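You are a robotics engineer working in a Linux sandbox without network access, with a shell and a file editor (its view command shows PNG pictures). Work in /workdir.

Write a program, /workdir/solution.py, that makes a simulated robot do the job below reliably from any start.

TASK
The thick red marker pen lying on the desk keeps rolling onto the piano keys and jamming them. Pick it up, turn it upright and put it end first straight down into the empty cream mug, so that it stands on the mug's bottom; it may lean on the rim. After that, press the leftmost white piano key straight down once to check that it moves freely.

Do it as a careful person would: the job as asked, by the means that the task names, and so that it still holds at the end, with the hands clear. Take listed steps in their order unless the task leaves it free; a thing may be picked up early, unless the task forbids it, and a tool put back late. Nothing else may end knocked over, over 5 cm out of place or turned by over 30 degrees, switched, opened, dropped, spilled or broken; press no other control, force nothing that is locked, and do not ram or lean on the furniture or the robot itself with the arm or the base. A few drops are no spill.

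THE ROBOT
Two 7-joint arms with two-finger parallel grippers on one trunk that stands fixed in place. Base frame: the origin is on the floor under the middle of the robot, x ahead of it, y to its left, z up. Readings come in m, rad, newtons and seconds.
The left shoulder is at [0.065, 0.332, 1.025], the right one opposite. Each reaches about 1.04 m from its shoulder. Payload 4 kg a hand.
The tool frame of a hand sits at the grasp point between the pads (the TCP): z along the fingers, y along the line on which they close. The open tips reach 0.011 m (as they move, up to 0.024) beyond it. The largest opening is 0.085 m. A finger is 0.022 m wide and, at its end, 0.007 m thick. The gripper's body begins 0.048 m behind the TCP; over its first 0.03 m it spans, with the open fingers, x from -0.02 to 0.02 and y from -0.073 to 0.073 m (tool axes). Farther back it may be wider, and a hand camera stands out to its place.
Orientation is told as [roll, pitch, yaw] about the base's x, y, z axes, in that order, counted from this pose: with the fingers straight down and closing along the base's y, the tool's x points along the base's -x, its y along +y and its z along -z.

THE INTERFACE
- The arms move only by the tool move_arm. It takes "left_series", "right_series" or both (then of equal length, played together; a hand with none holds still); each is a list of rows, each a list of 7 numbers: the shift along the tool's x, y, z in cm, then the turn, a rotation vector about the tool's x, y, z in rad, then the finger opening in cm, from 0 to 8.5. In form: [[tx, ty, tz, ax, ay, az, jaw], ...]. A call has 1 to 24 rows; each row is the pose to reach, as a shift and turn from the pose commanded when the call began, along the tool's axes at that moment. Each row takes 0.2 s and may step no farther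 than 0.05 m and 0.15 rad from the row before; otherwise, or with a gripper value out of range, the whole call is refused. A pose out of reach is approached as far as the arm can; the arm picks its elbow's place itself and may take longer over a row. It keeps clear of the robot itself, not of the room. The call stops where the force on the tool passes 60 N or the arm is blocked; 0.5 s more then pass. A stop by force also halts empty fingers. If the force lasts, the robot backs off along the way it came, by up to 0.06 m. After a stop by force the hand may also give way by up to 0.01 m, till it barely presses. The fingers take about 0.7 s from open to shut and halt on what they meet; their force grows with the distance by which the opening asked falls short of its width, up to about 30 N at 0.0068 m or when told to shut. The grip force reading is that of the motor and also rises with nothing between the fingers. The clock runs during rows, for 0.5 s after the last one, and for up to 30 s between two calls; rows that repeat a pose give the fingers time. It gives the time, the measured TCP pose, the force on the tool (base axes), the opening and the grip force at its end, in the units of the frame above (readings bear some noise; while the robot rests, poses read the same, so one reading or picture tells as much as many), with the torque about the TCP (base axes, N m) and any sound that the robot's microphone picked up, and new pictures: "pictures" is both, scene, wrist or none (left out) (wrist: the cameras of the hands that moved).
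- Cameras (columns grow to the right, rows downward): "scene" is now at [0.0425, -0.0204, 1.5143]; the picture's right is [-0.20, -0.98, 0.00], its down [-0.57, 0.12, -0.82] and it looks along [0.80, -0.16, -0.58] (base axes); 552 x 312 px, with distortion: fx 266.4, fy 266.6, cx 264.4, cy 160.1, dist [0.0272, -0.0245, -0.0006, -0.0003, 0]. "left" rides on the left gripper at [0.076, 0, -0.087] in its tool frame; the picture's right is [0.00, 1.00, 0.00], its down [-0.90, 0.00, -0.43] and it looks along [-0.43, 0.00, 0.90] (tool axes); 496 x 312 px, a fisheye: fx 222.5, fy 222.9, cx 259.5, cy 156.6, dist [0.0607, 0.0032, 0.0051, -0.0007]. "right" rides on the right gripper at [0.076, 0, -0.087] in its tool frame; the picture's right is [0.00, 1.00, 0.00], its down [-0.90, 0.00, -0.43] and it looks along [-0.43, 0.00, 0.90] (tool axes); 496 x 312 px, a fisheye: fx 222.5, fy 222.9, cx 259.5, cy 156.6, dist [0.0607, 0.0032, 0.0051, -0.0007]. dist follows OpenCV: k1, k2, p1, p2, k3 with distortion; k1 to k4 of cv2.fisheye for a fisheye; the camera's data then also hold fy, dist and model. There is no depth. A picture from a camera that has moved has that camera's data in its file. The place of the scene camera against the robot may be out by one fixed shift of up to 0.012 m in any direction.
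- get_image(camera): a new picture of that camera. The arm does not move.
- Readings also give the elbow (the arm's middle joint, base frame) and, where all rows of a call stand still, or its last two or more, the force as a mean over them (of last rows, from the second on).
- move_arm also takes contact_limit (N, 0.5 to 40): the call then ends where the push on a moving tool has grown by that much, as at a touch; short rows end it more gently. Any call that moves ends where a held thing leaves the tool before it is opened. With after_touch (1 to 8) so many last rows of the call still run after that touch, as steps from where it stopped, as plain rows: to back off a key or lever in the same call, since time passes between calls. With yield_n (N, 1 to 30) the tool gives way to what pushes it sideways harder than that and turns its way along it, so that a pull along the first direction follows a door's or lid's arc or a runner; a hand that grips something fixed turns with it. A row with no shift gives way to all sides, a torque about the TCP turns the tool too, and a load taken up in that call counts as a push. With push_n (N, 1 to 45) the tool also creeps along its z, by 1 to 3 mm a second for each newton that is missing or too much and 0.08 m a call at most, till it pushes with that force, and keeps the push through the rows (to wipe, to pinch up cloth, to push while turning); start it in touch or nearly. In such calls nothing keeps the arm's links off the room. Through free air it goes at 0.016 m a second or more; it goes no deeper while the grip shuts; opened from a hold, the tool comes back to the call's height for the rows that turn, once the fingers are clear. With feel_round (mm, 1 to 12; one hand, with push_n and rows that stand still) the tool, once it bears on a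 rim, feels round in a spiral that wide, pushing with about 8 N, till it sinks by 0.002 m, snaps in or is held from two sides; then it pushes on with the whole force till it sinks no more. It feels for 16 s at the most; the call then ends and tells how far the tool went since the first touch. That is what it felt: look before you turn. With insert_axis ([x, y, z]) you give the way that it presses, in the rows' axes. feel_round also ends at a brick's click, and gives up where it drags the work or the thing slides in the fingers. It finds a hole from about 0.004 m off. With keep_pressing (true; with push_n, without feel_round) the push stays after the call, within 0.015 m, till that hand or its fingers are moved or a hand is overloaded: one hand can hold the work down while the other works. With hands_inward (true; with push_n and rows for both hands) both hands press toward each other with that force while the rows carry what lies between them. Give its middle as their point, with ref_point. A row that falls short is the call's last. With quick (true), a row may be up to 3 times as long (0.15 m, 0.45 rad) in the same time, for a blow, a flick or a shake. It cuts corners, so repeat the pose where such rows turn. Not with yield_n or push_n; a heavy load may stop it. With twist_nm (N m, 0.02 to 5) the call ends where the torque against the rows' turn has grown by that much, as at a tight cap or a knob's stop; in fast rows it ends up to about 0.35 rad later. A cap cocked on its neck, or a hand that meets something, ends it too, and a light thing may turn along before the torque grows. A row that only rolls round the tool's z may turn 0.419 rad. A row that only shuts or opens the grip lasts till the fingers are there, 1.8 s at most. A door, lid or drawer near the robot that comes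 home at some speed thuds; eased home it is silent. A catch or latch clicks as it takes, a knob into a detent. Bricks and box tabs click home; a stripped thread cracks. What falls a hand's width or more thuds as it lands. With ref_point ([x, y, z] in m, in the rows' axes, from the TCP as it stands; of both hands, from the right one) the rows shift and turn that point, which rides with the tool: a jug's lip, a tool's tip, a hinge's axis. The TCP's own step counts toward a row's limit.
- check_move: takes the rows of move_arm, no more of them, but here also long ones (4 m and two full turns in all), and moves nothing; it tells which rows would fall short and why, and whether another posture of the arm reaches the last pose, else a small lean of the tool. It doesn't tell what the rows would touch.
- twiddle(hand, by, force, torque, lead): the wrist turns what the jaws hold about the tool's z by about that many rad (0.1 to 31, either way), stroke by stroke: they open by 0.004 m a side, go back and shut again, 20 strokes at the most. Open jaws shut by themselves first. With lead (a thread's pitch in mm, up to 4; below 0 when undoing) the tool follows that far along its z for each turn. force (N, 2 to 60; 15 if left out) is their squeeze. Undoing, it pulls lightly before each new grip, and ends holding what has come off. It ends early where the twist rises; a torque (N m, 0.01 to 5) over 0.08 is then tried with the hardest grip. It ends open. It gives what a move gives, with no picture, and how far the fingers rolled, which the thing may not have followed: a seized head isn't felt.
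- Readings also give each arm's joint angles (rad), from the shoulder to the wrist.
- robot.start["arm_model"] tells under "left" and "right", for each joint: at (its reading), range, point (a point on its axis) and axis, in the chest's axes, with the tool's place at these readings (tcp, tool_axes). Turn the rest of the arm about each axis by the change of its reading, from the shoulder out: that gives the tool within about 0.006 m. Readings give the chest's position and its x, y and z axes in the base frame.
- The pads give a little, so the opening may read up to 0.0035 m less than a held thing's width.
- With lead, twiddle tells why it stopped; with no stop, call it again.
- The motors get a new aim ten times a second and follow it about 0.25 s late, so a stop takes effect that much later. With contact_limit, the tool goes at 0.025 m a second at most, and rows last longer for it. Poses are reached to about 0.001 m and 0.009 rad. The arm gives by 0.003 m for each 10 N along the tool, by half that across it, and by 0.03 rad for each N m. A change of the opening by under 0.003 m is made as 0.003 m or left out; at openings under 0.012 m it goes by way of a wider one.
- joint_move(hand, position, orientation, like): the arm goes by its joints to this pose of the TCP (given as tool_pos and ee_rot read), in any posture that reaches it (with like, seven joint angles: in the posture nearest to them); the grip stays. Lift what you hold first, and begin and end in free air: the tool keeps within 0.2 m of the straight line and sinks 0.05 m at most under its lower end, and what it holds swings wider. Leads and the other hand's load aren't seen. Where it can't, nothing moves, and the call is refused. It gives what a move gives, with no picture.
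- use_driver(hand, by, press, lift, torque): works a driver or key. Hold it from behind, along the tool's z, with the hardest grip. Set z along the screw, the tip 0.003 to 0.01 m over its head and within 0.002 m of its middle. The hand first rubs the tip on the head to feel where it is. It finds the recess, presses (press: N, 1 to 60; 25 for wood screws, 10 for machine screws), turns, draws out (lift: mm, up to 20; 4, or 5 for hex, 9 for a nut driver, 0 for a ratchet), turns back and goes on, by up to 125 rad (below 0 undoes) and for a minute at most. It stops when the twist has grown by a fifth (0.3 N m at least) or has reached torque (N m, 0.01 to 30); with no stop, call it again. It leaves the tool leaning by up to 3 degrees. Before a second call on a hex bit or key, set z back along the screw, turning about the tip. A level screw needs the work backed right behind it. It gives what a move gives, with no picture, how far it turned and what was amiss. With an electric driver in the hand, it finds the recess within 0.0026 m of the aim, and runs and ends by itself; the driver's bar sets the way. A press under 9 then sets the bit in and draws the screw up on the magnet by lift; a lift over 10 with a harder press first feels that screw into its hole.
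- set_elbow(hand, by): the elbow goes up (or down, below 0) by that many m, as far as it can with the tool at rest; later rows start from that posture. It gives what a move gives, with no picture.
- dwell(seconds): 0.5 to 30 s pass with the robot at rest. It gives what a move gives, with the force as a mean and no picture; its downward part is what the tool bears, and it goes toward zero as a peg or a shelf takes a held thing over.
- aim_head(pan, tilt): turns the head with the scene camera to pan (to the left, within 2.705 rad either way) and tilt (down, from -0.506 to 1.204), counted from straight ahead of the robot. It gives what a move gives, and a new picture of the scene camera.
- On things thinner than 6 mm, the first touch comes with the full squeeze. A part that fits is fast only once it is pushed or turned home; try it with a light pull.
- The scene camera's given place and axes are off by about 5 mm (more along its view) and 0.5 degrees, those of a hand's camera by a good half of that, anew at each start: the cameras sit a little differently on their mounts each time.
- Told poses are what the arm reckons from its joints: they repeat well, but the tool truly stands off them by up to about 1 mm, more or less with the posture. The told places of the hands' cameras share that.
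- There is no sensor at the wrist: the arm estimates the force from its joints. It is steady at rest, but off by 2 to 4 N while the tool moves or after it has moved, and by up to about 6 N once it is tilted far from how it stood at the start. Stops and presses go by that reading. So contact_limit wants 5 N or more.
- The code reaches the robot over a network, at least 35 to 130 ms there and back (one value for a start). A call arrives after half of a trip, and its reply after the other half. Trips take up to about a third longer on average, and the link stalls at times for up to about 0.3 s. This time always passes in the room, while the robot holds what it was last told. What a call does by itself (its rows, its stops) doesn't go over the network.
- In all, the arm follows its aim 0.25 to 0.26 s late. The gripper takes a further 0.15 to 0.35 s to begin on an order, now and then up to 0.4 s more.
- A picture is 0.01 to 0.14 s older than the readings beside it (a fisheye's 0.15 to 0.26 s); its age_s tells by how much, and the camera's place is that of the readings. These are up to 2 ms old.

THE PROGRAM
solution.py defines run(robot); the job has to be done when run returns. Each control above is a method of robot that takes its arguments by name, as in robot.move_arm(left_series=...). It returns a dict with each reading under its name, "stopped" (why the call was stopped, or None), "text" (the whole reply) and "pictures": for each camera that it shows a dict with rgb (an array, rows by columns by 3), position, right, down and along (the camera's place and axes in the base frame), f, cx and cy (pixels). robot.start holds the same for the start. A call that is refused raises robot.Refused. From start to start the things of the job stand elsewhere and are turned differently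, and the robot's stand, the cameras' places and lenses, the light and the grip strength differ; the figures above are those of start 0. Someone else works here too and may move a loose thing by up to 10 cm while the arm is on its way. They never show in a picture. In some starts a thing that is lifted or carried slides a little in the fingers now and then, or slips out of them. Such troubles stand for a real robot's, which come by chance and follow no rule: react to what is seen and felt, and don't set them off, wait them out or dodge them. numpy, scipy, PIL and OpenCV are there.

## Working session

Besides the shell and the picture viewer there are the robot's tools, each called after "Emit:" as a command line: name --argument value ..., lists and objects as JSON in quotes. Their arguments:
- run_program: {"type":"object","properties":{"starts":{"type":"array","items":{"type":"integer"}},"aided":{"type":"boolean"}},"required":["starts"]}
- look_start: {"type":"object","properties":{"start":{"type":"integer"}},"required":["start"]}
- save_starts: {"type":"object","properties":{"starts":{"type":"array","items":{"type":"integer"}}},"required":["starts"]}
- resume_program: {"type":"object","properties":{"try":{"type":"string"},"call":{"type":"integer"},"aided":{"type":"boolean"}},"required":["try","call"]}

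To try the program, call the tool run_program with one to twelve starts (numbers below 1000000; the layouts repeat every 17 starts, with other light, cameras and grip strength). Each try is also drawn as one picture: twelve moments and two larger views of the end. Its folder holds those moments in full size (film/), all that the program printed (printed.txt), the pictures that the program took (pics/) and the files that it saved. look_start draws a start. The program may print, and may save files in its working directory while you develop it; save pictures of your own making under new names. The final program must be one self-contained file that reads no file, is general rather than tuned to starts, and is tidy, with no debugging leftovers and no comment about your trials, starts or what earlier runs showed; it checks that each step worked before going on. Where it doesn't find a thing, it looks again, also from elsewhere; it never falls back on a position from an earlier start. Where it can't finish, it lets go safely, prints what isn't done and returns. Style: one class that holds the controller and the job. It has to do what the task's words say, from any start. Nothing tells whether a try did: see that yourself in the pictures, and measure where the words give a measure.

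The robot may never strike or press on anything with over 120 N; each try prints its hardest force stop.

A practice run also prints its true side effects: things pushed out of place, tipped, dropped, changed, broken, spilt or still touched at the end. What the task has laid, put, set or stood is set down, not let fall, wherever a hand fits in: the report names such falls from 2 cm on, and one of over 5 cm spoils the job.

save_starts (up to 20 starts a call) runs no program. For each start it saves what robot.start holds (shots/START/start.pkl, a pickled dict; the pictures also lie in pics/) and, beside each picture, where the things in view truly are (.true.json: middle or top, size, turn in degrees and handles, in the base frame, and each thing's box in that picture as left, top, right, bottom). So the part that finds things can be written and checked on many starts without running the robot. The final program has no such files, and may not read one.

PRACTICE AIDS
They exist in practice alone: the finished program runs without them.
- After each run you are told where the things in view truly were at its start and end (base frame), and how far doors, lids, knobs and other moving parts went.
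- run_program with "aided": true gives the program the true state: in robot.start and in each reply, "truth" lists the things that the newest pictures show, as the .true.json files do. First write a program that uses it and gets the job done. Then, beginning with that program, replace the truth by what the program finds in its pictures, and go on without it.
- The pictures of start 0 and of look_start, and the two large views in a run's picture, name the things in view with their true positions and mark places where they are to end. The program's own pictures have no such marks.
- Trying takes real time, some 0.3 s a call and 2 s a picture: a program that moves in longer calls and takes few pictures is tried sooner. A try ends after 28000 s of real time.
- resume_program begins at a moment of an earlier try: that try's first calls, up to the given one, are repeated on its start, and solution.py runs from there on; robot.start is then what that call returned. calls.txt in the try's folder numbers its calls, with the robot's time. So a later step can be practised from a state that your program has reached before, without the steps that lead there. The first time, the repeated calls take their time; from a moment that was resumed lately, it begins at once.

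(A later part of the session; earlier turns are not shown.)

Emit:
run_program --starts '[1012,1013,1014,1015,1016,1017,1018,1019,1026,1027,1020,1021]'

```text
start 1012: the program ran to its end; ended at 132 s after 60 calls; force stops 0; side effects: none; picture: runs/016_start1012/film.png
truly, at the start (base frame, m): marker pen middle [0.646, 0.107, 0.939], turned -41.0 degrees; mug middle [0.858, 0.181, 0.977], turned 81.0 degrees; bottom c piano key middle [0.474, -0.082, 0.869], turned to -0.0 degrees (shut 0.0, open 4.0); bottom e piano key middle [0.474, -0.133, 0.869], turned to -0.0 degrees (shut 0.0, open 4.0); bottom f piano key middle [0.473, -0.152, 0.869], turned to -0.0 degrees (shut 0.0, open 4.0); bottom d piano key middle [0.474, -0.107, 0.869], turned to -0.0 degrees (shut 0.0, open 4.0); bottom g piano key middle [0.472, -0.177, 0.869], turned to -0.0 degrees (shut 0.0, open 4.0); bottom d sharp piano key middle [0.51, -0.121, 0.878], turned to -0.0 degrees (shut 0.0, open 4.0); bottom a piano key middle [0.472, -0.202, 0.869], turned to -0.0 degrees (shut 0.0, open 4.0); bottom f sharp piano key middle [0.51, -0.163, 0.878], turned to -0.0 degrees (shut 0.0, open 4.0); bottom c sharp piano key middle [0.51, -0.093, 0.878], turned to -0.0 degrees (shut 0.0, open 4.0); bottom g sharp piano key middle [0.51, -0.189, 0.878], turned to -0.0 degrees (shut 0.0, open 4.0); bottom b piano key middle [0.473, -0.227, 0.869], turned to -0.0 degrees (shut 0.0, open 4.0); bottom a sharp piano key middle [0.51, -0.216, 0.878], turned to -0.0 degrees (shut 0.0, open 4.0); modulation wheel middle [0.498, -0.039, 0.874], turned to 0.0 degrees (shut 0.0, open 40.0); low c piano key middle [0.474, -0.246, 0.869], turned to -0.0 degrees (shut 0.0, open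 4.0)
truly, at the end (base frame, m): marker pen middle [0.853, 0.161, 1.004], turned -18.0 degrees; mug middle [0.858, 0.18, 0.977], turned 81.0 degrees; bottom c piano key middle [0.474, -0.082, 0.869], turned to -0.0 degrees (shut 0.0, open 4.0); low c sharp piano key middle [0.51, -0.258, 0.878], turned to -0.0 degrees (shut 0.0, open 4.0); low d sharp piano key middle [0.51, -0.285, 0.878], turned to -0.0 degrees (shut 0.0, open 4.0); bottom a sharp piano key middle [0.51, -0.216, 0.878], turned to -0.0 degrees (shut 0.0, open 4.0); low f sharp piano key middle [0.51, -0.327, 0.878], turned to -0.0 degrees (shut 0.0, open 4.0); low d piano key middle [0.474, -0.271, 0.869], turned to -0.0 degrees (shut 0.0, open 4.0); low c piano key middle [0.474, -0.246, 0.869], turned to -0.0 degrees (shut 0.0, open 4.0); low e piano key middle [0.474, -0.297, 0.869], turned to -0.0 degrees (shut 0.0, open 4.0); bottom b piano key middle [0.473, -0.227, 0.869], turned to -0.0 degrees (shut 0.0, open 4.0); low f piano key middle [0.473, -0.316, 0.869], turned to -0.0 degrees (shut 0.0, open 4.0); bottom g sharp piano key middle [0.51, -0.189, 0.878], turned to -0.0 degrees (shut 0.0, open 4.0); low g sharp piano key middle [0.51, -0.353, 0.878], turned to -0.0 degrees (shut 0.0, open 4.0); bottom a piano key middle [0.472, -0.202, 0.869], turned to -0.0 degrees (shut 0.0, open 4.0); low g piano key middle [0.472, -0.341, 0.869], turned to -0.0 degrees (shut 0.0, open 4.0)
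truly, parts that move: bottom c piano key turns from 0 (shut) to 4 (open) degrees: -0 at the start, -0 to 3.7 on the way, -0 at the end; bottom e piano key turns from 0 (shut) to 4 (open) degrees: -0 at the start, -0 to -0 on the way, -0 at the end; bottom f piano key turns from 0 (shut) to 4 (open) degrees: -0 at the start, -0 to -0 on the way, -0 at the end; bottom d piano key turns from 0 (shut) to 4 (open) degrees: -0 at the start, -0 to -0 on the way, -0 at the end; bottom g piano key turns from 0 (shut) to 4 (open) degrees: -0 at the start, -0 to -0 on the way, -0 at the end; bottom d sharp piano key turns from 0 (shut) to 4 (open) degrees: -0 at the start, -0 to -0 on the way, -0 at the end; bottom a piano key turns from 0 (shut) to 4 (open) degrees: -0 at the start, -0 to -0 on the way, -0 at the end; bottom f sharp piano key turns from 0 (shut) to 4 (open) degrees: -0 at the start, -0 to -0 on the way, -0 at the end
Done: the pen is in the mug and the key moves.

start 1013: the program ran to its end; ended at 174 s after 76 calls; force stops 0; side effects: none; picture: runs/016_start1013/film.png
truly, at the start (base frame, m): marker pen middle [0.649, 0.189, 0.939], turned -175.0 degrees; mug middle [0.795, 0.191, 0.977], turned -121.0 degrees; bottom c piano key middle [0.524, -0.032, 0.869], turned to -0.0 degrees (shut 0.0, open 4.0); bottom f piano key middle [0.523, -0.102, 0.869], turned to -0.0 degrees (shut 0.0, open 4.0); bottom e piano key middle [0.524, -0.083, 0.869], turned to -0.0 degrees (shut 0.0, open 4.0); bottom g piano key middle [0.522, -0.127, 0.869], turned to -0.0 degrees (shut 0.0, open 4.0); bottom d piano key middle [0.524, -0.057, 0.869], turned to -0.0 degrees (shut 0.0, open 4.0); bottom a piano key middle [0.522, -0.152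, 0.869], turned to -0.0 degrees (shut 0.0, open 4.0); bottom b piano key middle [0.523, -0.177, 0.869], turned to -0.0 degrees (shut 0.0, open 4.0); bottom f sharp piano key middle [0.56, -0.113, 0.878], turned to -0.0 degrees (shut 0.0, open 4.0); bottom d sharp piano key middle [0.56, -0.071, 0.878], turned to -0.0 degrees (shut 0.0, open 4.0); bottom g sharp piano key middle [0.56, -0.139, 0.878], turned to -0.0 degrees (shut 0.0, open 4.0); bottom c sharp piano key middle [0.56, -0.043, 0.878], turned to -0.0 degrees (shut 0.0, open 4.0); low c piano key middle [0.524, -0.196, 0.869], turned to -0.0 degrees (shut 0.0, open 4.0); bottom a sharp piano key middle [0.56, -0.166, 0.878], turned to -0.0 degrees (shut 0.0, open 4.0); low d piano key middle [0.524, -0.221, 0.869], turned to -0.0 degrees (shut 0.0, open 4.0)
truly, at the end (base frame, m): marker pen middle [0.812, 0.204, 1.004], turned 12.0 degrees; mug middle [0.795, 0.191, 0.977], turned -121.0 degrees; bottom c piano key middle [0.524, -0.032, 0.869], turned to -0.0 degrees (shut 0.0, open 4.0); low f sharp piano key middle [0.56, -0.277, 0.878], turned to -0.0 degrees (shut 0.0, open 4.0); low f piano key middle [0.523, -0.266, 0.869], turned to -0.0 degrees (shut 0.0, open 4.0); low g sharp piano key middle [0.56, -0.303, 0.878], turned to -0.0 degrees (shut 0.0, open 4.0); low d sharp piano key middle [0.56, -0.235, 0.878], turned to -0.0 degrees (shut 0.0, open 4.0); low g piano key middle [0.522, -0.291, 0.869], turned to -0.0 degrees (shut 0.0, open 4.0); low e piano key middle [0.524, -0.247, 0.869], turned to -0.0 degrees (shut 0.0, open 4.0); low a piano key middle [0.522, -0.316, 0.869], turned to -0.0 degrees (shut 0.0, open 4.0); low d piano key middle [0.524, -0.221, 0.869], turned to -0.0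 degrees (shut 0.0, open 4.0); low a sharp piano key middle [0.56, -0.33, 0.878], turned to -0.0 degrees (shut 0.0, open 4.0); low c sharp piano key middle [0.56, -0.208, 0.878], turned to -0.0 degrees (shut 0.0, open 4.0); low b piano key middle [0.523, -0.341, 0.869], turned to -0.0 degrees (shut 0.0, open 4.0); low c piano key middle [0.524, -0.196, 0.869], turned to -0.0 degrees (shut 0.0, open 4.0); middle c piano key middle [0.524, -0.36, 0.869], turned to -0.0 degrees (shut 0.0, open 4.0)
truly, parts that move: bottom c piano key turns from 0 (shut) to 4 (open) degrees: -0 at the start, -0 to 3.7 on the way, -0 at the end; bottom f piano key turns from 0 (shut) to 4 (open) degrees: -0 at the start, -0 to -0 on the way, -0 at the end; bottom e piano key turns from 0 (shut) to 4 (open) degrees: -0 at the start, -0 to -0 on the way, -0 at the end; bottom g piano key turns from 0 (shut) to 4 (open) degrees: -0 at the start, -0 to -0 on the way, -0 at the end; bottom d piano key turns from 0 (shut) to 4 (open) degrees: -0 at the start, -0 to -0 on the way, -0 at the end; bottom a piano key turns from 0 (shut) to 4 (open) degrees: -0 at the start, -0 to -0 on the way, -0 at the end; bottom b piano key turns from 0 (shut) to 4 (open) degrees: -0 at the start, -0 to -0 on the way, -0 at the end; bottom f sharp piano key turns from 0 (shut) to 4 (open) degrees: -0 at the start, -0 to -0 on the way, -0 at the end
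Starting on the pen again: the pen does not lie where it was seen.
Done: the pen is in the mug and the key moves.

start 1014: the program ran to its end; ended at 169 s after 77 calls; force stops 0; side effects: none; picture: runs/016_start1014/film.png
truly, at the start (base frame, m): marker pen middle [0.656, 0.195, 0.939], turned -89.0 degrees; mug middle [0.936, 0.2, 0.977], turned 11.0 degrees; bottom c piano key middle [0.574, -0.032, 0.869], turned to -0.0 degrees (shut 0.0, open 4.0); bottom d piano key middle [0.574, -0.057, 0.869], turned to -0.0 degrees (shut 0.0, open 4.0); bottom e piano key middle [0.574, -0.083, 0.869], turned to -0.0 degrees (shut 0.0, open 4.0); bottom f piano key middle [0.573, -0.102, 0.869], turned to -0.0 degrees (shut 0.0, open 4.0); bottom g piano key middle [0.572, -0.127, 0.869], turned to -0.0 degrees (shut 0.0, open 4.0); bottom a piano key middle [0.572, -0.152, 0.869], turned to -0.0 degrees (shut 0.0, open 4.0); bottom d sharp piano key middle [0.61, -0.071, 0.878], turned to -0.0 degrees (shut 0.0, open 4.0); bottom c sharp piano key middle [0.61, -0.043, 0.878], turned to -0.0 degrees (shut 0.0, open 4.0); bottom f sharp piano key middle [0.61, -0.113, 0.878], turned to -0.0 degrees (shut 0.0, open 4.0); bottom b piano key middle [0.573, -0.177, 0.869], turned to -0.0 degrees (shut 0.0, open 4.0); modulation wheel middle [0.598, 0.011, 0.874], turned to 0.0 degrees (shut 0.0, open 40.0); bottom g sharp piano key middle [0.61, -0.139, 0.878], turned to -0.0 degrees (shut 0.0, open 4.0); low c piano key middle [0.574, -0.196, 0.869], turned to -0.0 degrees (shut 0.0, open 4.0); pitch wheel middle [0.598, 0.046, 0.874], turned to 0.0 degrees (shut 0.0, open 40.0)
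truly, at the end (base frame, m): marker pen middle [0.922, 0.199, 1.004], turned 64.0 degrees; mug middle [0.936, 0.2, 0.977], turned 11.0 degrees; bottom c piano key middle [0.574, -0.032, 0.869], turned to -0.0 degrees (shut 0.0, open 4.0); low f piano key middle [0.573, -0.266, 0.869], turned to -0.0 degrees (shut 0.0, open 4.0); low g piano key middle [0.572, -0.291, 0.869], turned to -0.0 degrees (shut 0.0, open 4.0); low e piano key middle [0.574, -0.247, 0.869], turned to -0.0 degrees (shut 0.0, open 4.0); low a piano key middle [0.572, -0.316, 0.869], turned to -0.0 degrees (shut 0.0, open 4.0); low d piano key middle [0.574, -0.221, 0.869], turned to -0.0 degrees (shut 0.0, open 4.0); low f sharp piano key middle [0.61, -0.277, 0.878], turned to -0.0 degrees (shut 0.0, open 4.0); low g sharp piano key middle [0.61, -0.303, 0.878], turned to -0.0 degrees (shut 0.0, open 4.0); low d sharp piano key middle [0.61, -0.235, 0.878], turned to -0.0 degrees (shut 0.0, open 4.0); low b piano key middle [0.573, -0.341, 0.869], turned to -0.0 degrees (shut 0.0, open 4.0); low c piano key middle [0.574, -0.196, 0.869], turned to -0.0 degrees (shut 0.0, open 4.0); low a sharp piano key middle [0.61, -0.33, 0.878], turned to -0.0 degrees (shut 0.0, open 4.0); low c sharp piano key middle [0.61, -0.208, 0.878], turned to -0.0 degrees (shut 0.0, open 4.0); middle c piano key middle [0.574, -0.36, 0.869], turned to -0.0 degrees (shut 0.0, open 4.0)
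truly, parts that move: bottom c piano key turns from 0 (shut) to 4 (open) degrees: -0 at the start, -0 to 3.7 on the way, -0 at the end; bottom d piano key turns from 0 (shut) to 4 (open) degrees: -0 at the start, -0 to -0 on the way, -0 at the end; bottom e piano key turns from 0 (shut) to 4 (open) degrees: -0 at the start, -0 to -0 on the way, -0 at the end; bottom f piano key turns from 0 (shut) to 4 (open) degrees: -0 at the start, -0 to -0 on the way, -0 at the end; bottom g piano key turns from 0 (shut) to 4 (open) degrees: -0 at the start, -0 to -0 on the way, -0 at the end; bottom a piano key turns from 0 (shut) to 4 (open) degrees: -0 at the start, -0 to -0 on the way, -0 at the end; bottom d sharp piano key turns from 0 (shut) to 4 (open) degrees: -0 at the start, -0 to -0 on the way, -0 at the end; bottom c sharp piano key turns from 0 (shut) to 4 (open) degrees: -0 at the start, -0 to -0 on the way, -0 at the end
Starting on the pen again: the pen does not lie where it was seen.
Done: the pen is in the mug and the key moves.

start 1015: the program ran to its end; ended at 146 s after 68 calls; force stops 0; side effects: none; picture: runs/016_start1015/film.png
truly, at the start (base frame, m): marker pen middle [0.644, 0.198, 0.939], turned 35.0 degrees; mug middle [0.968, 0.134, 0.977], turned 62.0 degrees; bottom c piano key middle [0.574, -0.082, 0.869], turned to -0.0 degrees (shut 0.0, open 4.0); bottom d piano key middle [0.574, -0.107, 0.869], turned to -0.0 degrees (shut 0.0, open 4.0); bottom e piano key middle [0.574, -0.133, 0.869], turned to -0.0 degrees (shut 0.0, open 4.0); bottom f piano key middle [0.573, -0.152, 0.869], turned to -0.0 degrees (shut 0.0, open 4.0); bottom g piano key middle [0.572, -0.177, 0.869], turned to -0.0 degrees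 (shut 0.0, open 4.0); bottom a piano key middle [0.572, -0.202, 0.869], turned to -0.0 degrees (shut 0.0, open 4.0); bottom d sharp piano key middle [0.61, -0.121, 0.878], turned to -0.0 degrees (shut 0.0, open 4.0); bottom b piano key middle [0.573, -0.227, 0.869], turned to -0.0 degrees (shut 0.0, open 4.0); bottom c sharp piano key middle [0.61, -0.093, 0.878], turned to -0.0 degrees (shut 0.0, open 4.0); bottom f sharp piano key middle [0.61, -0.163, 0.878], turned to -0.0 degrees (shut 0.0, open 4.0); modulation wheel middle [0.598, -0.039, 0.874], turned to 0.0 degrees (shut 0.0, open 40.0); bottom g sharp piano key middle [0.61, -0.189, 0.878], turned to -0.0 degrees (shut 0.0, open 4.0); low c piano key middle [0.574, -0.246, 0.869], turned to -0.0 degrees (shut 0.0, open 4.0); bottom a sharp piano key middle [0.61, -0.216, 0.878], turned to -0.0 degrees (shut 0.0, open 4.0)
truly, at the end (base frame, m): marker pen middle [0.958, 0.124, 1.004], turned -18.0 degrees; mug middle [0.968, 0.134, 0.977], turned 62.0 degrees; bottom c piano key middle [0.574, -0.082, 0.869], turned to -0.0 degrees (shut 0.0, open 4.0); low d piano key middle [0.574, -0.271, 0.869], turned to -0.0 degrees (shut 0.0, open 4.0); low c piano key middle [0.574, -0.246, 0.869], turned to -0.0 degrees (shut 0.0, open 4.0); low e piano key middle [0.574, -0.297, 0.869], turned to -0.0 degrees (shut 0.0, open 4.0); bottom b piano key middle [0.573, -0.227, 0.869], turned to -0.0 degrees (shut 0.0, open 4.0); low f piano key middle [0.573, -0.316, 0.869], turned to -0.0 degrees (shut 0.0, open 4.0); low c sharp piano key middle [0.61, -0.258, 0.878], turned to -0.0 degrees (shut 0.0, open 4.0); low d sharp piano key middle [0.61, -0.285, 0.878], turned to -0.0 degrees (shut 0.0, open 4.0);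 bottom a piano key middle [0.572, -0.202, 0.869], turned to -0.0 degrees (shut 0.0, open 4.0); low g piano key middle [0.572, -0.341, 0.869], turned to -0.0 degrees (shut 0.0, open 4.0); bottom a sharp piano key middle [0.61, -0.216, 0.878], turned to -0.0 degrees (shut 0.0, open 4.0); low f sharp piano key middle [0.61, -0.327, 0.878], turned to -0.0 degrees (shut 0.0, open 4.0); bottom g piano key middle [0.572, -0.177, 0.869], turned to -0.0 degrees (shut 0.0, open 4.0); low a piano key middle [0.572, -0.366, 0.869], turned to -0.0 degrees (shut 0.0, open 4.0)
truly, parts that move: bottom c piano key turns from 0 (shut) to 4 (open) degrees: -0 at the start, -0 to 3.7 on the way, -0 at the end; bottom d piano key turns from 0 (shut) to 4 (open) degrees: -0 at the start, -0 to -0 on the way, -0 at the end; bottom e piano key turns from 0 (shut) to 4 (open) degrees: -0 at the start, -0 to -0 on the way, -0 at the end; bottom f piano key turns from 0 (shut) to 4 (open) degrees: -0 at the start, -0 to -0 on the way, -0 at the end; bottom g piano key turns from 0 (shut) to 4 (open) degrees: -0 at the start, -0 to -0 on the way, -0 at the end; bottom a piano key turns from 0 (shut) to 4 (open) degrees: -0 at the start, -0 to -0 on the way, -0 at the end; bottom d sharp piano key turns from 0 (shut) to 4 (open) degrees: -0 at the start, -0 to -0 on the way, -0 at the end; bottom b piano key turns from 0 (shut) to 4 (open) degrees: -0 at the start, -0 to -0 on the way, -0 at the end
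Done: the pen is in the mug and the key moves.

start 1016: the program ran to its end; ended at 145 s after 69 calls; force stops 0; side effects: none; picture: runs/016_start1016/film.png
truly, at the start (base frame, m): marker pen middle [0.572, 0.093, 0.939], turned -99.0 degrees; mug middle [0.857, 0.088, 0.977], turned -125.0 degrees; bottom c piano key middle [0.524, -0.132, 0.869], turned to -0.0 degrees (shut 0.0, open 4.0); bottom d piano key middle [0.524, -0.157, 0.869], turned to -0.0 degrees (shut 0.0, open 4.0); bottom e piano key middle [0.524, -0.183, 0.869], turned to -0.0 degrees (shut 0.0, open 4.0); bottom f piano key middle [0.523, -0.202, 0.869], turned to -0.0 degrees (shut 0.0, open 4.0); modulation wheel middle [0.548, -0.089, 0.874], turned to 0.0 degrees (shut 0.0, open 40.0); bottom c sharp piano key middle [0.56, -0.143, 0.878], turned to -0.0 degrees (shut 0.0, open 4.0); bottom g piano key middle [0.522, -0.227, 0.869], turned to -0.0 degrees (shut 0.0, open 4.0); bottom d sharp piano key middle [0.56, -0.171, 0.878], turned to -0.0 degrees (shut 0.0, open 4.0); pitch wheel middle [0.548, -0.054, 0.874], turned to 0.0 degrees (shut 0.0, open 40.0); bottom a piano key middle [0.522, -0.252, 0.869], turned to -0.0 degrees (shut 0.0, open 4.0); bottom f sharp piano key middle [0.56, -0.213, 0.878], turned to -0.0 degrees (shut 0.0, open 4.0); bottom g sharp piano key middle [0.56, -0.239, 0.878], turned to -0.0 degrees (shut 0.0, open 4.0); bottom b piano key middle [0.523, -0.277, 0.869], turned to -0.0 degrees (shut 0.0, open 4.0); bottom a sharp piano key middle [0.56, -0.266, 0.878], turned to -0.0 degrees (shut 0.0, open 4.0)
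truly, at the end (base frame, m): marker pen middle [0.865, 0.101, 1.004], turned -17.0 degrees; mug middle [0.857, 0.088, 0.977], turned -125.0 degrees; bottom c piano key middle [0.524, -0.132, 0.869], turned to -0.0 degrees (shut 0.0, open 4.0); bottom a sharp piano key middle [0.56, -0.266, 0.878], turned to -0.0 degrees (shut 0.0, open 4.0); bottom b piano key middle [0.523, -0.277, 0.869], turned to -0.0 degrees (shut 0.0, open 4.0); bottom g sharp piano key middle [0.56, -0.239, 0.878], turned to -0.0 degrees (shut 0.0, open 4.0); bottom a piano key middle [0.522, -0.252, 0.869], turned to -0.0 degrees (shut 0.0, open 4.0); low c sharp piano key middle [0.56, -0.308, 0.878], turned to -0.0 degrees (shut 0.0, open 4.0); low c piano key middle [0.524, -0.296, 0.869], turned to -0.0 degrees (shut 0.0, open 4.0); bottom g piano key middle [0.522, -0.227, 0.869], turned to -0.0 degrees (shut 0.0, open 4.0); bottom f sharp piano key middle [0.56, -0.213, 0.878], turned to -0.0 degrees (shut 0.0, open 4.0); low d piano key middle [0.524, -0.321, 0.869], turned to -0.0 degrees (shut 0.0, open 4.0); low d sharp piano key middle [0.56, -0.335, 0.878], turned to -0.0 degrees (shut 0.0, open 4.0); bottom f piano key middle [0.523, -0.202, 0.869], turned to -0.0 degrees (shut 0.0, open 4.0); low e piano key middle [0.524, -0.347, 0.869], turned to -0.0 degrees (shut 0.0, open 4.0); bottom e piano key middle [0.524, -0.183, 0.869], turned to -0.0 degrees (shut 0.0, open 4.0)
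truly, parts that move: bottom c piano key turns from 0 (shut) to 4 (open) degrees: -0 at the start, -0 to 3.7 on the way, -0 at the end; bottom d piano key turns from 0 (shut) to 4 (open) degrees: -0 at the start, -0 to -0 on the way, -0 at the end; bottom e piano key turns from 0 (shut) to 4 (open) degrees: -0 at the start, -0 to -0 on the way, -0 at the end; bottom f piano key turns from 0 (shut) to 4 (open) degrees: -0 at the start, -0 to -0 on the way, -0 at the end; modulation wheel turns from 0 (shut) to 40 (open) degrees: 0 at the start, 0 to 0 on the way, 0 at the end; bottom c sharp piano key turns from 0 (shut) to 4 (open) degrees: -0 at the start, -0 to -0 on the way, -0 at the end; bottom g piano key turns from 0 (shut) to 4 (open) degrees: -0 at the start, -0 to -0 on the way, -0 at the end; bottom d sharp piano key turns from 0 (shut) to 4 (open) degrees: -0 at the start, -0 to -0 on the way, -0 at the end
Starting on the pen again: a pose is out of the left hand's reach.
Done: the pen is in the mug and the key moves.

start 1017: the program ran to its end; ended at 130 s after 60 calls; force stops 0; side effects: none; picture: runs/016_start1017/film.png
truly, at the start (base frame, m): marker pen middle [0.669, 0.171, 0.939], turned 161.0 degrees; mug middle [0.785, 0.044, 0.977], turned -178.0 degrees; bottom c piano key middle [0.574, -0.132, 0.869], turned to -0.0 degrees (shut 0.0, open 4.0); bottom d piano key middle [0.574, -0.157, 0.869], turned to -0.0 degrees (shut 0.0, open 4.0); bottom e piano key middle [0.574, -0.183, 0.869], turned to -0.0 degrees (shut 0.0, open 4.0); bottom f piano key middle [0.573, -0.202, 0.869], turned to -0.0 degrees (shut 0.0, open 4.0); modulation wheel middle [0.598, -0.089, 0.874], turned to 0.0 degrees (shut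 0.0, open 40.0); bottom g piano key middle [0.572, -0.227, 0.869], turned to -0.0 degrees (shut 0.0, open 4.0); bottom c sharp piano key middle [0.61, -0.143, 0.878], turned to -0.0 degrees (shut 0.0, open 4.0); bottom d sharp piano key middle [0.61, -0.171, 0.878], turned to -0.0 degrees (shut 0.0, open 4.0); pitch wheel middle [0.598, -0.054, 0.874], turned to 0.0 degrees (shut 0.0, open 40.0); bottom a piano key middle [0.572, -0.252, 0.869], turned to -0.0 degrees (shut 0.0, open 4.0); bottom f sharp piano key middle [0.61, -0.213, 0.878], turned to -0.0 degrees (shut 0.0, open 4.0); bottom b piano key middle [0.573, -0.277, 0.869], turned to -0.0 degrees (shut 0.0, open 4.0); bottom g sharp piano key middle [0.61, -0.239, 0.878], turned to -0.0 degrees (shut 0.0, open 4.0); low c piano key middle [0.574, -0.296, 0.869], turned to -0.0 degrees (shut 0.0, open 4.0)
truly, at the end (base frame, m): marker pen middle [0.809, 0.056, 1.004], turned -17.0 degrees; mug middle [0.785, 0.044, 0.977], turned -178.0 degrees; bottom c piano key middle [0.574, -0.132, 0.869], turned to -0.0 degrees (shut 0.0, open 4.0); bottom b piano key middle [0.573, -0.277, 0.869], turned to -0.0 degrees (shut 0.0, open 4.0); bottom a piano key middle [0.572, -0.252, 0.869], turned to -0.0 degrees (shut 0.0, open 4.0); low c piano key middle [0.574, -0.296, 0.869], turned to -0.0 degrees (shut 0.0, open 4.0); bottom g piano key middle [0.572, -0.227, 0.869], turned to -0.0 degrees (shut 0.0, open 4.0); bottom a sharp piano key middle [0.61, -0.266, 0.878], turned to -0.0 degrees (shut 0.0, open 4.0); low d piano key middle [0.574, -0.321, 0.869], turned to -0.0 degrees (shut 0.0, open 4.0); bottom g sharp piano key middle [0.61, -0.239, 0.878], turned to -0.0 degrees (shut 0.0, open 4.0);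 low c sharp piano key middle [0.61, -0.308, 0.878], turned to -0.0 degrees (shut 0.0, open 4.0); bottom f piano key middle [0.573, -0.202, 0.869], turned to -0.0 degrees (shut 0.0, open 4.0); bottom f sharp piano key middle [0.61, -0.213, 0.878], turned to -0.0 degrees (shut 0.0, open 4.0); low e piano key middle [0.574, -0.347, 0.869], turned to -0.0 degrees (shut 0.0, open 4.0); low d sharp piano key middle [0.61, -0.335, 0.878], turned to -0.0 degrees (shut 0.0, open 4.0); bottom e piano key middle [0.574, -0.183, 0.869], turned to -0.0 degrees (shut 0.0, open 4.0)
truly, parts that move: bottom c piano key turns from 0 (shut) to 4 (open) degrees: -0 at the start, -0 to 3.7 on the way, -0 at the end; bottom d piano key turns from 0 (shut) to 4 (open) degrees: -0 at the start, -0 to -0 on the way, -0 at the end; bottom e piano key turns from 0 (shut) to 4 (open) degrees: -0 at the start, -0 to -0 on the way, -0 at the end; bottom f piano key turns from 0 (shut) to 4 (open) degrees: -0 at the start, -0 to -0 on the way, -0 at the end; modulation wheel turns from 0 (shut) to 40 (open) degrees: 0 at the start, 0 to 0 on the way, 0 at the end; bottom g piano key turns from 0 (shut) to 4 (open) degrees: -0 at the start, -0 to -0 on the way, -0 at the end; bottom c sharp piano key turns from 0 (shut) to 4 (open) degrees: -0 at the start, -0 to -0 on the way, -0 at the end; bottom d sharp piano key turns from 0 (shut) to 4 (open) degrees: -0 at the start, -0 to -0 on the way, -0 at the end
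Done: the pen is in the mug and the key moves.

start 1018: the program ran to its end; ended at 140 s after 64 calls; force stops 0; side effects: none; picture: runs/016_start1018/film.png
truly, at the start (base frame, m): marker pen middle [0.851, 0.221, 0.939], turned -14.0 degrees; mug middle [0.808, 0.11, 0.977], turned -112.0 degrees; bottom c piano key middle [0.574, -0.082, 0.869], turned to -0.0 degrees (shut 0.0, open 4.0); bottom f piano key middle [0.573, -0.152, 0.869], turned to -0.0 degrees (shut 0.0, open 4.0); bottom e piano key middle [0.574, -0.133, 0.869], turned to -0.0 degrees (shut 0.0, open 4.0); bottom d piano key middle [0.574, -0.107, 0.869], turned to -0.0 degrees (shut 0.0, open 4.0); bottom g piano key middle [0.572, -0.177, 0.869], turned to -0.0 degrees (shut 0.0, open 4.0); bottom a piano key middle [0.572, -0.202, 0.869], turned to -0.0 degrees (shut 0.0, open 4.0); bottom b piano key middle [0.573, -0.227, 0.869], turned to -0.0 degrees (shut 0.0, open 4.0); bottom d sharp piano key middle [0.61, -0.121, 0.878], turned to -0.0 degrees (shut 0.0, open 4.0); bottom f sharp piano key middle [0.61, -0.163, 0.878], turned to -0.0 degrees (shut 0.0, open 4.0); low c piano key middle [0.574, -0.246, 0.869], turned to -0.0 degrees (shut 0.0, open 4.0); bottom c sharp piano key middle [0.61, -0.093, 0.878], turned to -0.0 degrees (shut 0.0, open 4.0); bottom g sharp piano key middle [0.61, -0.189, 0.878], turned to -0.0 degrees (shut 0.0, open 4.0); modulation wheel middle [0.598, -0.039, 0.874], turned to 0.0 degrees (shut 0.0, open 40.0); bottom a sharp piano key middle [0.61, -0.216, 0.878], turned to -0.0 degrees (shut 0.0, open 4.0)
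truly, at the end (base frame, m): marker pen middle [0.828, 0.122, 1.004], turned -19.0 degrees; mug middle [0.808, 0.11, 0.977], turned -112.0 degrees; bottom c piano key middle [0.574, -0.082, 0.869], turned to -0.0 degrees (shut 0.0, open 4.0); low d piano key middle [0.574, -0.271, 0.869], turned to -0.0 degrees (shut 0.0, open 4.0); low c piano key middle [0.574, -0.246, 0.869], turned to -0.0 degrees (shut 0.0, open 4.0); low e piano key middle [0.574, -0.297, 0.869], turned to -0.0 degrees (shut 0.0, open 4.0); bottom b piano key middle [0.573, -0.227, 0.869], turned to -0.0 degrees (shut 0.0, open 4.0); low f piano key middle [0.573, -0.316, 0.869], turned to -0.0 degrees (shut 0.0, open 4.0); low c sharp piano key middle [0.61, -0.258, 0.878], turned to -0.0 degrees (shut 0.0, open 4.0); low d sharp piano key middle [0.61, -0.285, 0.878], turned to -0.0 degrees (shut 0.0, open 4.0); bottom a piano key middle [0.572, -0.202, 0.869], turned to -0.0 degrees (shut 0.0, open 4.0); low g piano key middle [0.572, -0.341, 0.869], turned to -0.0 degrees (shut 0.0, open 4.0); bottom a sharp piano key middle [0.61, -0.216, 0.878], turned to -0.0 degrees (shut 0.0, open 4.0); low f sharp piano key middle [0.61, -0.327, 0.878], turned to -0.0 degrees (shut 0.0, open 4.0); bottom g piano key middle [0.573, -0.177, 0.869], turned to -0.0 degrees (shut 0.0, open 4.0); low a piano key middle [0.572, -0.366, 0.869], turned to -0.0 degrees (shut 0.0, open 4.0)
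truly, parts that move: bottom c piano key turns from 0 (shut) to 4 (open) degrees: -0 at the start, -0 to 3.7 on the way, -0 at the end; bottom f piano key turns from 0 (shut) to 4 (open) degrees: -0 at the start, -0 to -0 on the way, -0 at the end; bottom e piano key turns from 0 (shut) to 4 (open) degrees: -0 at the start, -0 to -0 on the way, -0 at the end; bottom d piano key turns from 0 (shut) to 4 (open) degrees: -0 at the start, -0 to -0 on the way, -0 at the end; bottom g piano key turns from 0 (shut) to 4 (open) degrees: -0 at the start, -0 to -0 on the way, -0 at the end; bottom a piano key turns from 0 (shut) to 4 (open) degrees: -0 at the start, -0 to -0 on the way, -0 at the end; bottom b piano key turns from 0 (shut) to 4 (open) degrees: -0 at the start, -0 to -0 on the way, -0 at the end; bottom d sharp piano key turns from 0 (shut) to 4 (open) degrees: -0 at the start, -0 to -0 on the way, -0 at the end
Done: the pen is in the mug and the key moves.

start 1019: the program ran to its end; ended at 237 s after 119 calls; force stops 0; side effects: none; picture: runs/016_start1019/film.png
truly, at the start (base frame, m): marker pen middle [0.645, 0.162, 0.939], turned 172.0 degrees; mug middle [0.863, 0.182, 0.977], turned 71.0 degrees; bottom c piano key middle [0.524, -0.032, 0.869], turned to -0.0 degrees (shut 0.0, open 4.0); bottom d piano key middle [0.524, -0.057, 0.869], turned to -0.0 degrees (shut 0.0, open 4.0); bottom e piano key middle [0.524, -0.083, 0.869], turned to -0.0 degrees (shut 0.0, open 4.0); bottom f piano key middle [0.523, -0.102, 0.869], turned to -0.0 degrees (shut 0.0, open 4.0); bottom g piano key middle [0.522, -0.127, 0.869], turned to -0.0 degrees (shut 0.0, open 4.0); bottom d sharp piano key middle [0.56, -0.071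, 0.878], turned to -0.0 degrees (shut 0.0, open 4.0); bottom c sharp piano key middle [0.56, -0.043, 0.878], turned to -0.0 degrees (shut 0.0, open 4.0); bottom a piano key middle [0.522, -0.152, 0.869], turned to -0.0 degrees (shut 0.0, open 4.0); bottom f sharp piano key middle [0.56, -0.113, 0.878], turned to -0.0 degrees (shut 0.0, open 4.0); modulation wheel middle [0.548, 0.011, 0.874], turned to 0.0 degrees (shut 0.0, open 40.0); bottom g sharp piano key middle [0.56, -0.139, 0.878], turned to -0.0 degrees (shut 0.0, open 4.0); bottom b piano key middle [0.523, -0.177, 0.869], turned to -0.0 degrees (shut 0.0, open 4.0); pitch wheel middle [0.548, 0.046, 0.874], turned to 0.0 degrees (shut 0.0, open 40.0); bottom a sharp piano key middle [0.56, -0.166, 0.878], turned to -0.0 degrees (shut 0.0, open 4.0)
truly, at the end (base frame, m): marker pen middle [0.86, 0.162, 1.004], turned -138.0 degrees; mug middle [0.863, 0.182, 0.977], turned 71.0 degrees; bottom c piano key middle [0.524, -0.032, 0.869], turned to -0.0 degrees (shut 0.0, open 4.0); low f sharp piano key middle [0.56, -0.277, 0.878], turned to -0.0 degrees (shut 0.0, open 4.0); low f piano key middle [0.523, -0.266, 0.869], turned to -0.0 degrees (shut 0.0, open 4.0); low g sharp piano key middle [0.56, -0.303, 0.878], turned to -0.0 degrees (shut 0.0, open 4.0); low g piano key middle [0.522, -0.291, 0.869], turned to -0.0 degrees (shut 0.0, open 4.0); low d sharp piano key middle [0.56, -0.235, 0.878], turned to -0.0 degrees (shut 0.0, open 4.0); low e piano key middle [0.524, -0.247, 0.869], turned to -0.0 degrees (shut 0.0, open 4.0); low a piano key middle [0.522, -0.316, 0.869], turned to -0.0 degrees (shut 0.0, open 4.0); low d piano key middle [0.524, -0.221, 0.869], turned to -0.0 degrees (shut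 0.0, open 4.0); low a sharp piano key middle [0.56, -0.33, 0.878], turned to -0.0 degrees (shut 0.0, open 4.0); low c sharp piano key middle [0.56, -0.208, 0.878], turned to -0.0 degrees (shut 0.0, open 4.0); low b piano key middle [0.523, -0.341, 0.869], turned to -0.0 degrees (shut 0.0, open 4.0); low c piano key middle [0.524, -0.196, 0.869], turned to -0.0 degrees (shut 0.0, open 4.0); middle c piano key middle [0.524, -0.36, 0.869], turned to -0.0 degrees (shut 0.0, open 4.0)
truly, parts that move: bottom c piano key turns from 0 (shut) to 4 (open) degrees: -0 at the start, -0 to 3.7 on the way, -0 at the end; bottom d piano key turns from 0 (shut) to 4 (open) degrees: -0 at the start, -0 to -0 on the way, -0 at the end; bottom e piano key turns from 0 (shut) to 4 (open) degrees: -0 at the start, -0 to -0 on the way, -0 at the end; bottom f piano key turns from 0 (shut) to 4 (open) degrees: -0 at the start, -0 to -0 on the way, -0 at the end; bottom g piano key turns from 0 (shut) to 4 (open) degrees: -0 at the start, -0 to -0 on the way, -0 at the end; bottom d sharp piano key turns from 0 (shut) to 4 (open) degrees: -0 at the start, -0 to -0 on the way, -0 at the end; bottom c sharp piano key turns from 0 (shut) to 4 (open) degrees: -0 at the start, -0 to -0 on the way, -0 at the end; bottom a piano key turns from 0 (shut) to 4 (open) degrees: -0 at the start, -0 to -0 on the way, -0 at the end
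Starting on the pen again: the pen has left the fingers.
Starting on the pen again: the pen has left the fingers.
Done: the pen is in the mug and the key moves.

start 1026: the program ran to its end; ended at 258 s after 146 calls; force stops 0; side effects: none; picture: runs/016_start1026/film.png
truly, at the start (base frame, m): marker pen middle [0.603, 0.102, 0.939], turned 62.0 degrees; mug middle [0.838, 0.101, 0.977], turned 25.0 degrees; bottom c piano key middle [0.524, -0.132, 0.869], turned to -0.0 degrees (shut 0.0, open 4.0); bottom d piano key middle [0.524, -0.157, 0.869], turned to -0.0 degrees (shut 0.0, open 4.0); bottom e piano key middle [0.524, -0.183, 0.869], turned to -0.0 degrees (shut 0.0, open 4.0); bottom f piano key middle [0.523, -0.202, 0.869], turned to -0.0 degrees (shut 0.0, open 4.0); modulation wheel middle [0.548, -0.089, 0.874], turned to 0.0 degrees (shut 0.0, open 40.0); bottom c sharp piano key middle [0.56, -0.143, 0.878], turned to -0.0 degrees (shut 0.0, open 4.0); bottom d sharp piano key middle [0.56, -0.171, 0.878], turned to -0.0 degrees (shut 0.0, open 4.0); bottom g piano key middle [0.522, -0.227, 0.869], turned to -0.0 degrees (shut 0.0, open 4.0); pitch wheel middle [0.548, -0.054, 0.874], turned to 0.0 degrees (shut 0.0, open 40.0); bottom f sharp piano key middle [0.56, -0.213, 0.878], turned to -0.0 degrees (shut 0.0, open 4.0); bottom a piano key middle [0.522, -0.252, 0.869], turned to -0.0 degrees (shut 0.0, open 4.0); bottom g sharp piano key middle [0.56, -0.239, 0.878], turned to -0.0 degrees (shut 0.0, open 4.0); bottom b piano key middle [0.523, -0.277, 0.869], turned to -0.0 degrees (shut 0.0, open 4.0); bottom a sharp piano key middle [0.56, -0.266, 0.878], turned to -0.0 degrees (shut 0.0, open 4.0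)
truly, at the end (base frame, m): marker pen middle [0.817, 0.1, 1.004], turned 87.0 degrees; mug middle [0.838, 0.101, 0.977], turned 25.0 degrees; bottom c piano key middle [0.524, -0.132, 0.869], turned to -0.0 degrees (shut 0.0, open 4.0); bottom a sharp piano key middle [0.56, -0.266, 0.878], turned to -0.0 degrees (shut 0.0, open 4.0); bottom b piano key middle [0.523, -0.277, 0.869], turned to -0.0 degrees (shut 0.0, open 4.0); bottom g sharp piano key middle [0.56, -0.239, 0.878], turned to -0.0 degrees (shut 0.0, open 4.0); bottom a piano key middle [0.522, -0.252, 0.869], turned to -0.0 degrees (shut 0.0, open 4.0); low c sharp piano key middle [0.56, -0.308, 0.878], turned to -0.0 degrees (shut 0.0, open 4.0); low c piano key middle [0.524, -0.296, 0.869], turned to -0.0 degrees (shut 0.0, open 4.0); bottom g piano key middle [0.522, -0.227, 0.869], turned to -0.0 degrees (shut 0.0, open 4.0); bottom f sharp piano key middle [0.56, -0.213, 0.878], turned to -0.0 degrees (shut 0.0, open 4.0); low d piano key middle [0.524, -0.321, 0.869], turned to -0.0 degrees (shut 0.0, open 4.0); low d sharp piano key middle [0.56, -0.335, 0.878], turned to -0.0 degrees (shut 0.0, open 4.0); bottom f piano key middle [0.523, -0.202, 0.869], turned to -0.0 degrees (shut 0.0, open 4.0); low e piano key middle [0.524, -0.347, 0.869], turned to -0.0 degrees (shut 0.0, open 4.0); bottom e piano key middle [0.524, -0.183, 0.869], turned to -0.0 degrees (shut 0.0, open 4.0)
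truly, parts that move: bottom c piano key turns from 0 (shut) to 4 (open) degrees: -0 at the start, -0 to 3.7 on the way, -0 at the end; bottom d piano key turns from 0 (shut) to 4 (open) degrees: -0 at the start, -0 to -0 on the way, -0 at the end; bottom e piano key turns from 0 (shut) to 4 (open) degrees: -0 at the start, -0 to -0 on the way, -0 at the end; bottom f piano key turns from 0 (shut) to 4 (open) degrees: -0 at the start, -0 to -0 on the way, -0 at the end; modulation wheel turns from 0 (shut) to 40 (open) degrees: 0 at the start, 0 to 0 on the way, -0 at the end; bottom c sharp piano key turns from 0 (shut) to 4 (open) degrees: -0 at the start, -0 to -0 on the way, -0 at the end; bottom d sharp piano key turns from 0 (shut) to 4 (open) degrees: -0 at the start, -0 to -0 on the way, -0 at the end; bottom g piano key turns from 0 (shut) to 4 (open) degrees: -0 at the start, -0 to -0 on the way, -0 at the end
Starting on the pen again: the pen has left the fingers.
Starting on the pen again: the pen has left the fingers.
Starting on the pen again: the pen has left the fingers.
Done: the pen is in the mug and the key moves.

start 1027: the program ran to its end; ended at 181 s after 91 calls; force stops 0; side effects: none; picture: runs/016_start1027/film.png
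truly, at the start (base frame, m): marker pen middle [0.583, 0.23, 0.939], turned 13.0 degrees; mug middle [0.87, 0.198, 0.977], turned 12.0 degrees; bottom c piano key middle [0.474, -0.032, 0.869], turned to -0.0 degrees (shut 0.0, open 4.0); bottom d piano key middle [0.474, -0.057, 0.869], turned to -0.0 degrees (shut 0.0, open 4.0); bottom e piano key middle [0.474, -0.083, 0.869], turned to -0.0 degrees (shut 0.0, open 4.0); bottom f piano key middle [0.473, -0.102, 0.869], turned to -0.0 degrees (shut 0.0, open 4.0); bottom c sharp piano key middle [0.51, -0.043, 0.878], turned to -0.0 degrees (shut 0.0, open 4.0); bottom d sharp piano key middle [0.51, -0.071, 0.878], turned to -0.0 degrees (shut 0.0, open 4.0); bottom g piano key middle [0.472, -0.127, 0.869], turned to -0.0 degrees (shut 0.0, open 4.0); modulation wheel middle [0.498, 0.011, 0.874], turned to 0.0 degrees (shut 0.0, open 40.0); bottom f sharp piano key middle [0.51, -0.113, 0.878], turned to -0.0 degrees (shut 0.0, open 4.0); bottom a piano key middle [0.472, -0.152, 0.869], turned to -0.0 degrees (shut 0.0, open 4.0); bottom g sharp piano key middle [0.51, -0.139, 0.878], turned to -0.0 degrees (shut 0.0, open 4.0); pitch wheel middle [0.498, 0.046, 0.874], turned to 0.0 degrees (shut 0.0, open 40.0); bottom b piano key middle [0.473, -0.177, 0.869], turned to -0.0 degrees (shut 0.0, open 4.0); bottom a sharp piano key middle [0.51, -0.166, 0.878], turned to -0.0 degrees (shut 0.0, open 4.0)
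truly, at the end (base frame, m): marker pen middle [0.857, 0.196, 1.004], turned 4.0 degrees; mug middle [0.87, 0.198, 0.977], turned 12.0 degrees; bottom c piano key middle [0.474, -0.032, 0.869], turned to -0.0 degrees (shut 0.0, open 4.0); low f sharp piano key middle [0.51, -0.277, 0.878], turned to -0.0 degrees (shut 0.0, open 4.0); low g sharp piano key middle [0.51, -0.303, 0.878], turned to -0.0 degrees (shut 0.0, open 4.0); low d sharp piano key middle [0.51, -0.235, 0.878], turned to -0.0 degrees (shut 0.0, open 4.0); low a sharp piano key middle [0.51, -0.33, 0.878], turned to -0.0 degrees (shut 0.0, open 4.0); low c sharp piano key middle [0.51, -0.208, 0.878], turned to -0.0 degrees (shut 0.0, open 4.0); low f piano key middle [0.473, -0.266, 0.869], turned to -0.0 degrees (shut 0.0, open 4.0); low g piano key middle [0.472, -0.291, 0.869], turned to -0.0 degrees (shut 0.0, open 4.0); low e piano key middle [0.474, -0.247, 0.869], turned to -0.0 degrees (shut 0.0, open 4.0); low a piano key middle [0.472, -0.316, 0.869], turned to -0.0 degrees (shut 0.0, open 4.0); low d piano key middle [0.474, -0.221, 0.869], turned to -0.0 degrees (shut 0.0, open 4.0); low b piano key middle [0.473, -0.341, 0.869], turned to -0.0 degrees (shut 0.0, open 4.0); low c piano key middle [0.474, -0.196, 0.869], turned to -0.0 degrees (shut 0.0, open 4.0); middle c sharp piano key middle [0.51, -0.372, 0.878], turned to -0.0 degrees (shut 0.0, open 4.0)
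truly, parts that move: bottom c piano key turns from 0 (shut) to 4 (open) degrees: -0 at the start, -0 to 3.7 on the way, -0 at the end; bottom d piano key turns from 0 (shut) to 4 (open) degrees: -0 at the start, -0 to -0 on the way, -0 at the end; bottom e piano key turns from 0 (shut) to 4 (open) degrees: -0 at the start, -0 to -0 on the way, -0 at the end; bottom f piano key turns from 0 (shut) to 4 (open) degrees: -0 at the start, -0 to -0 on the way, -0 at the end; bottom c sharp piano key turns from 0 (shut) to 4 (open) degrees: -0 at the start, -0 to -0 on the way, -0 at the end; bottom d sharp piano key turns from 0 (shut) to 4 (open) degrees: -0 at the start, -0 to -0 on the way, -0 at the end; bottom g piano key turns from 0 (shut) to 4 (open) degrees: -0 at the start, -0 to -0 on the way, -0 at the end; modulation wheel turns from 0 (shut) to 40 (open) degrees: 0 at the start, 0 to 0 on the way, 0 at the end
Starting on the pen again: the pen has left the fingers.
Done: the pen is in the mug and the key moves.

start 1020: the program ran to its end; ended at 134 s after 61 calls; force stops 0; side effects: none; picture: runs/016_start1020/film.png
truly, at the start (base frame, m): marker pen middle [0.692, 0.214, 0.939], turned -22.0 degrees; mug middle [0.909, 0.154, 0.977], turned -93.0 degrees; bottom c piano key middle [0.574, -0.082, 0.869], turned to -0.0 degrees (shut 0.0, open 4.0); bottom d piano key middle [0.574, -0.107, 0.869], turned to -0.0 degrees (shut 0.0, open 4.0); bottom e piano key middle [0.574, -0.133, 0.869], turned to -0.0 degrees (shut 0.0, open 4.0); bottom f piano key middle [0.573, -0.152, 0.869], turned to -0.0 degrees (shut 0.0, open 4.0); modulation wheel middle [0.598, -0.039, 0.874], turned to 0.0 degrees (shut 0.0, open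 40.0); pitch wheel middle [0.598, -0.004, 0.874], turned to 0.0 degrees (shut 0.0, open 40.0); bottom c sharp piano key middle [0.61, -0.093, 0.878], turned to -0.0 degrees (shut 0.0, open 4.0); bottom g piano key middle [0.572, -0.177, 0.869], turned to -0.0 degrees (shut 0.0, open 4.0); bottom d sharp piano key middle [0.61, -0.121, 0.878], turned to -0.0 degrees (shut 0.0, open 4.0); bottom a piano key middle [0.572, -0.202, 0.869], turned to -0.0 degrees (shut 0.0, open 4.0); bottom f sharp piano key middle [0.61, -0.163, 0.878], turned to -0.0 degrees (shut 0.0, open 4.0); bottom g sharp piano key middle [0.61, -0.189, 0.878], turned to -0.0 degrees (shut 0.0, open 4.0); bottom b piano key middle [0.573, -0.227, 0.869], turned to -0.0 degrees (shut 0.0, open 4.0); bottom a sharp piano key middle [0.61, -0.216, 0.878], turned to -0.0 degrees (shut 0.0, open 4.0)
truly, at the end (base frame, m): marker pen middle [0.901, 0.177, 1.004], turned -14.0 degrees; mug middle [0.909, 0.154, 0.977], turned -93.0 degrees; bottom c piano key middle [0.574, -0.082, 0.869], turned to -0.0 degrees (shut 0.0, open 4.0); low d piano key middle [0.574, -0.271, 0.869], turned to -0.0 degrees (shut 0.0, open 4.0); low c piano key middle [0.574, -0.246, 0.869], turned to -0.0 degrees (shut 0.0, open 4.0); low e piano key middle [0.574, -0.297, 0.869], turned to -0.0 degrees (shut 0.0, open 4.0); bottom b piano key middle [0.573, -0.227, 0.869], turned to -0.0 degrees (shut 0.0, open 4.0); low f piano key middle [0.573, -0.316, 0.869], turned to -0.0 degrees (shut 0.0, open 4.0); low c sharp piano key middle [0.61, -0.258, 0.878], turned to -0.0 degrees (shut 0.0, open 4.0); low d sharp piano key middle [0.61, -0.285, 0.878], turned to -0.0 degrees (shut 0.0, open 4.0); bottom a piano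 key middle [0.572, -0.202, 0.869], turned to -0.0 degrees (shut 0.0, open 4.0); low g piano key middle [0.572, -0.341, 0.869], turned to -0.0 degrees (shut 0.0, open 4.0); bottom a sharp piano key middle [0.61, -0.216, 0.878], turned to -0.0 degrees (shut 0.0, open 4.0); low f sharp piano key middle [0.61, -0.327, 0.878], turned to -0.0 degrees (shut 0.0, open 4.0); bottom g piano key middle [0.572, -0.177, 0.869], turned to -0.0 degrees (shut 0.0, open 4.0); low a piano key middle [0.572, -0.366, 0.869], turned to -0.0 degrees (shut 0.0, open 4.0)
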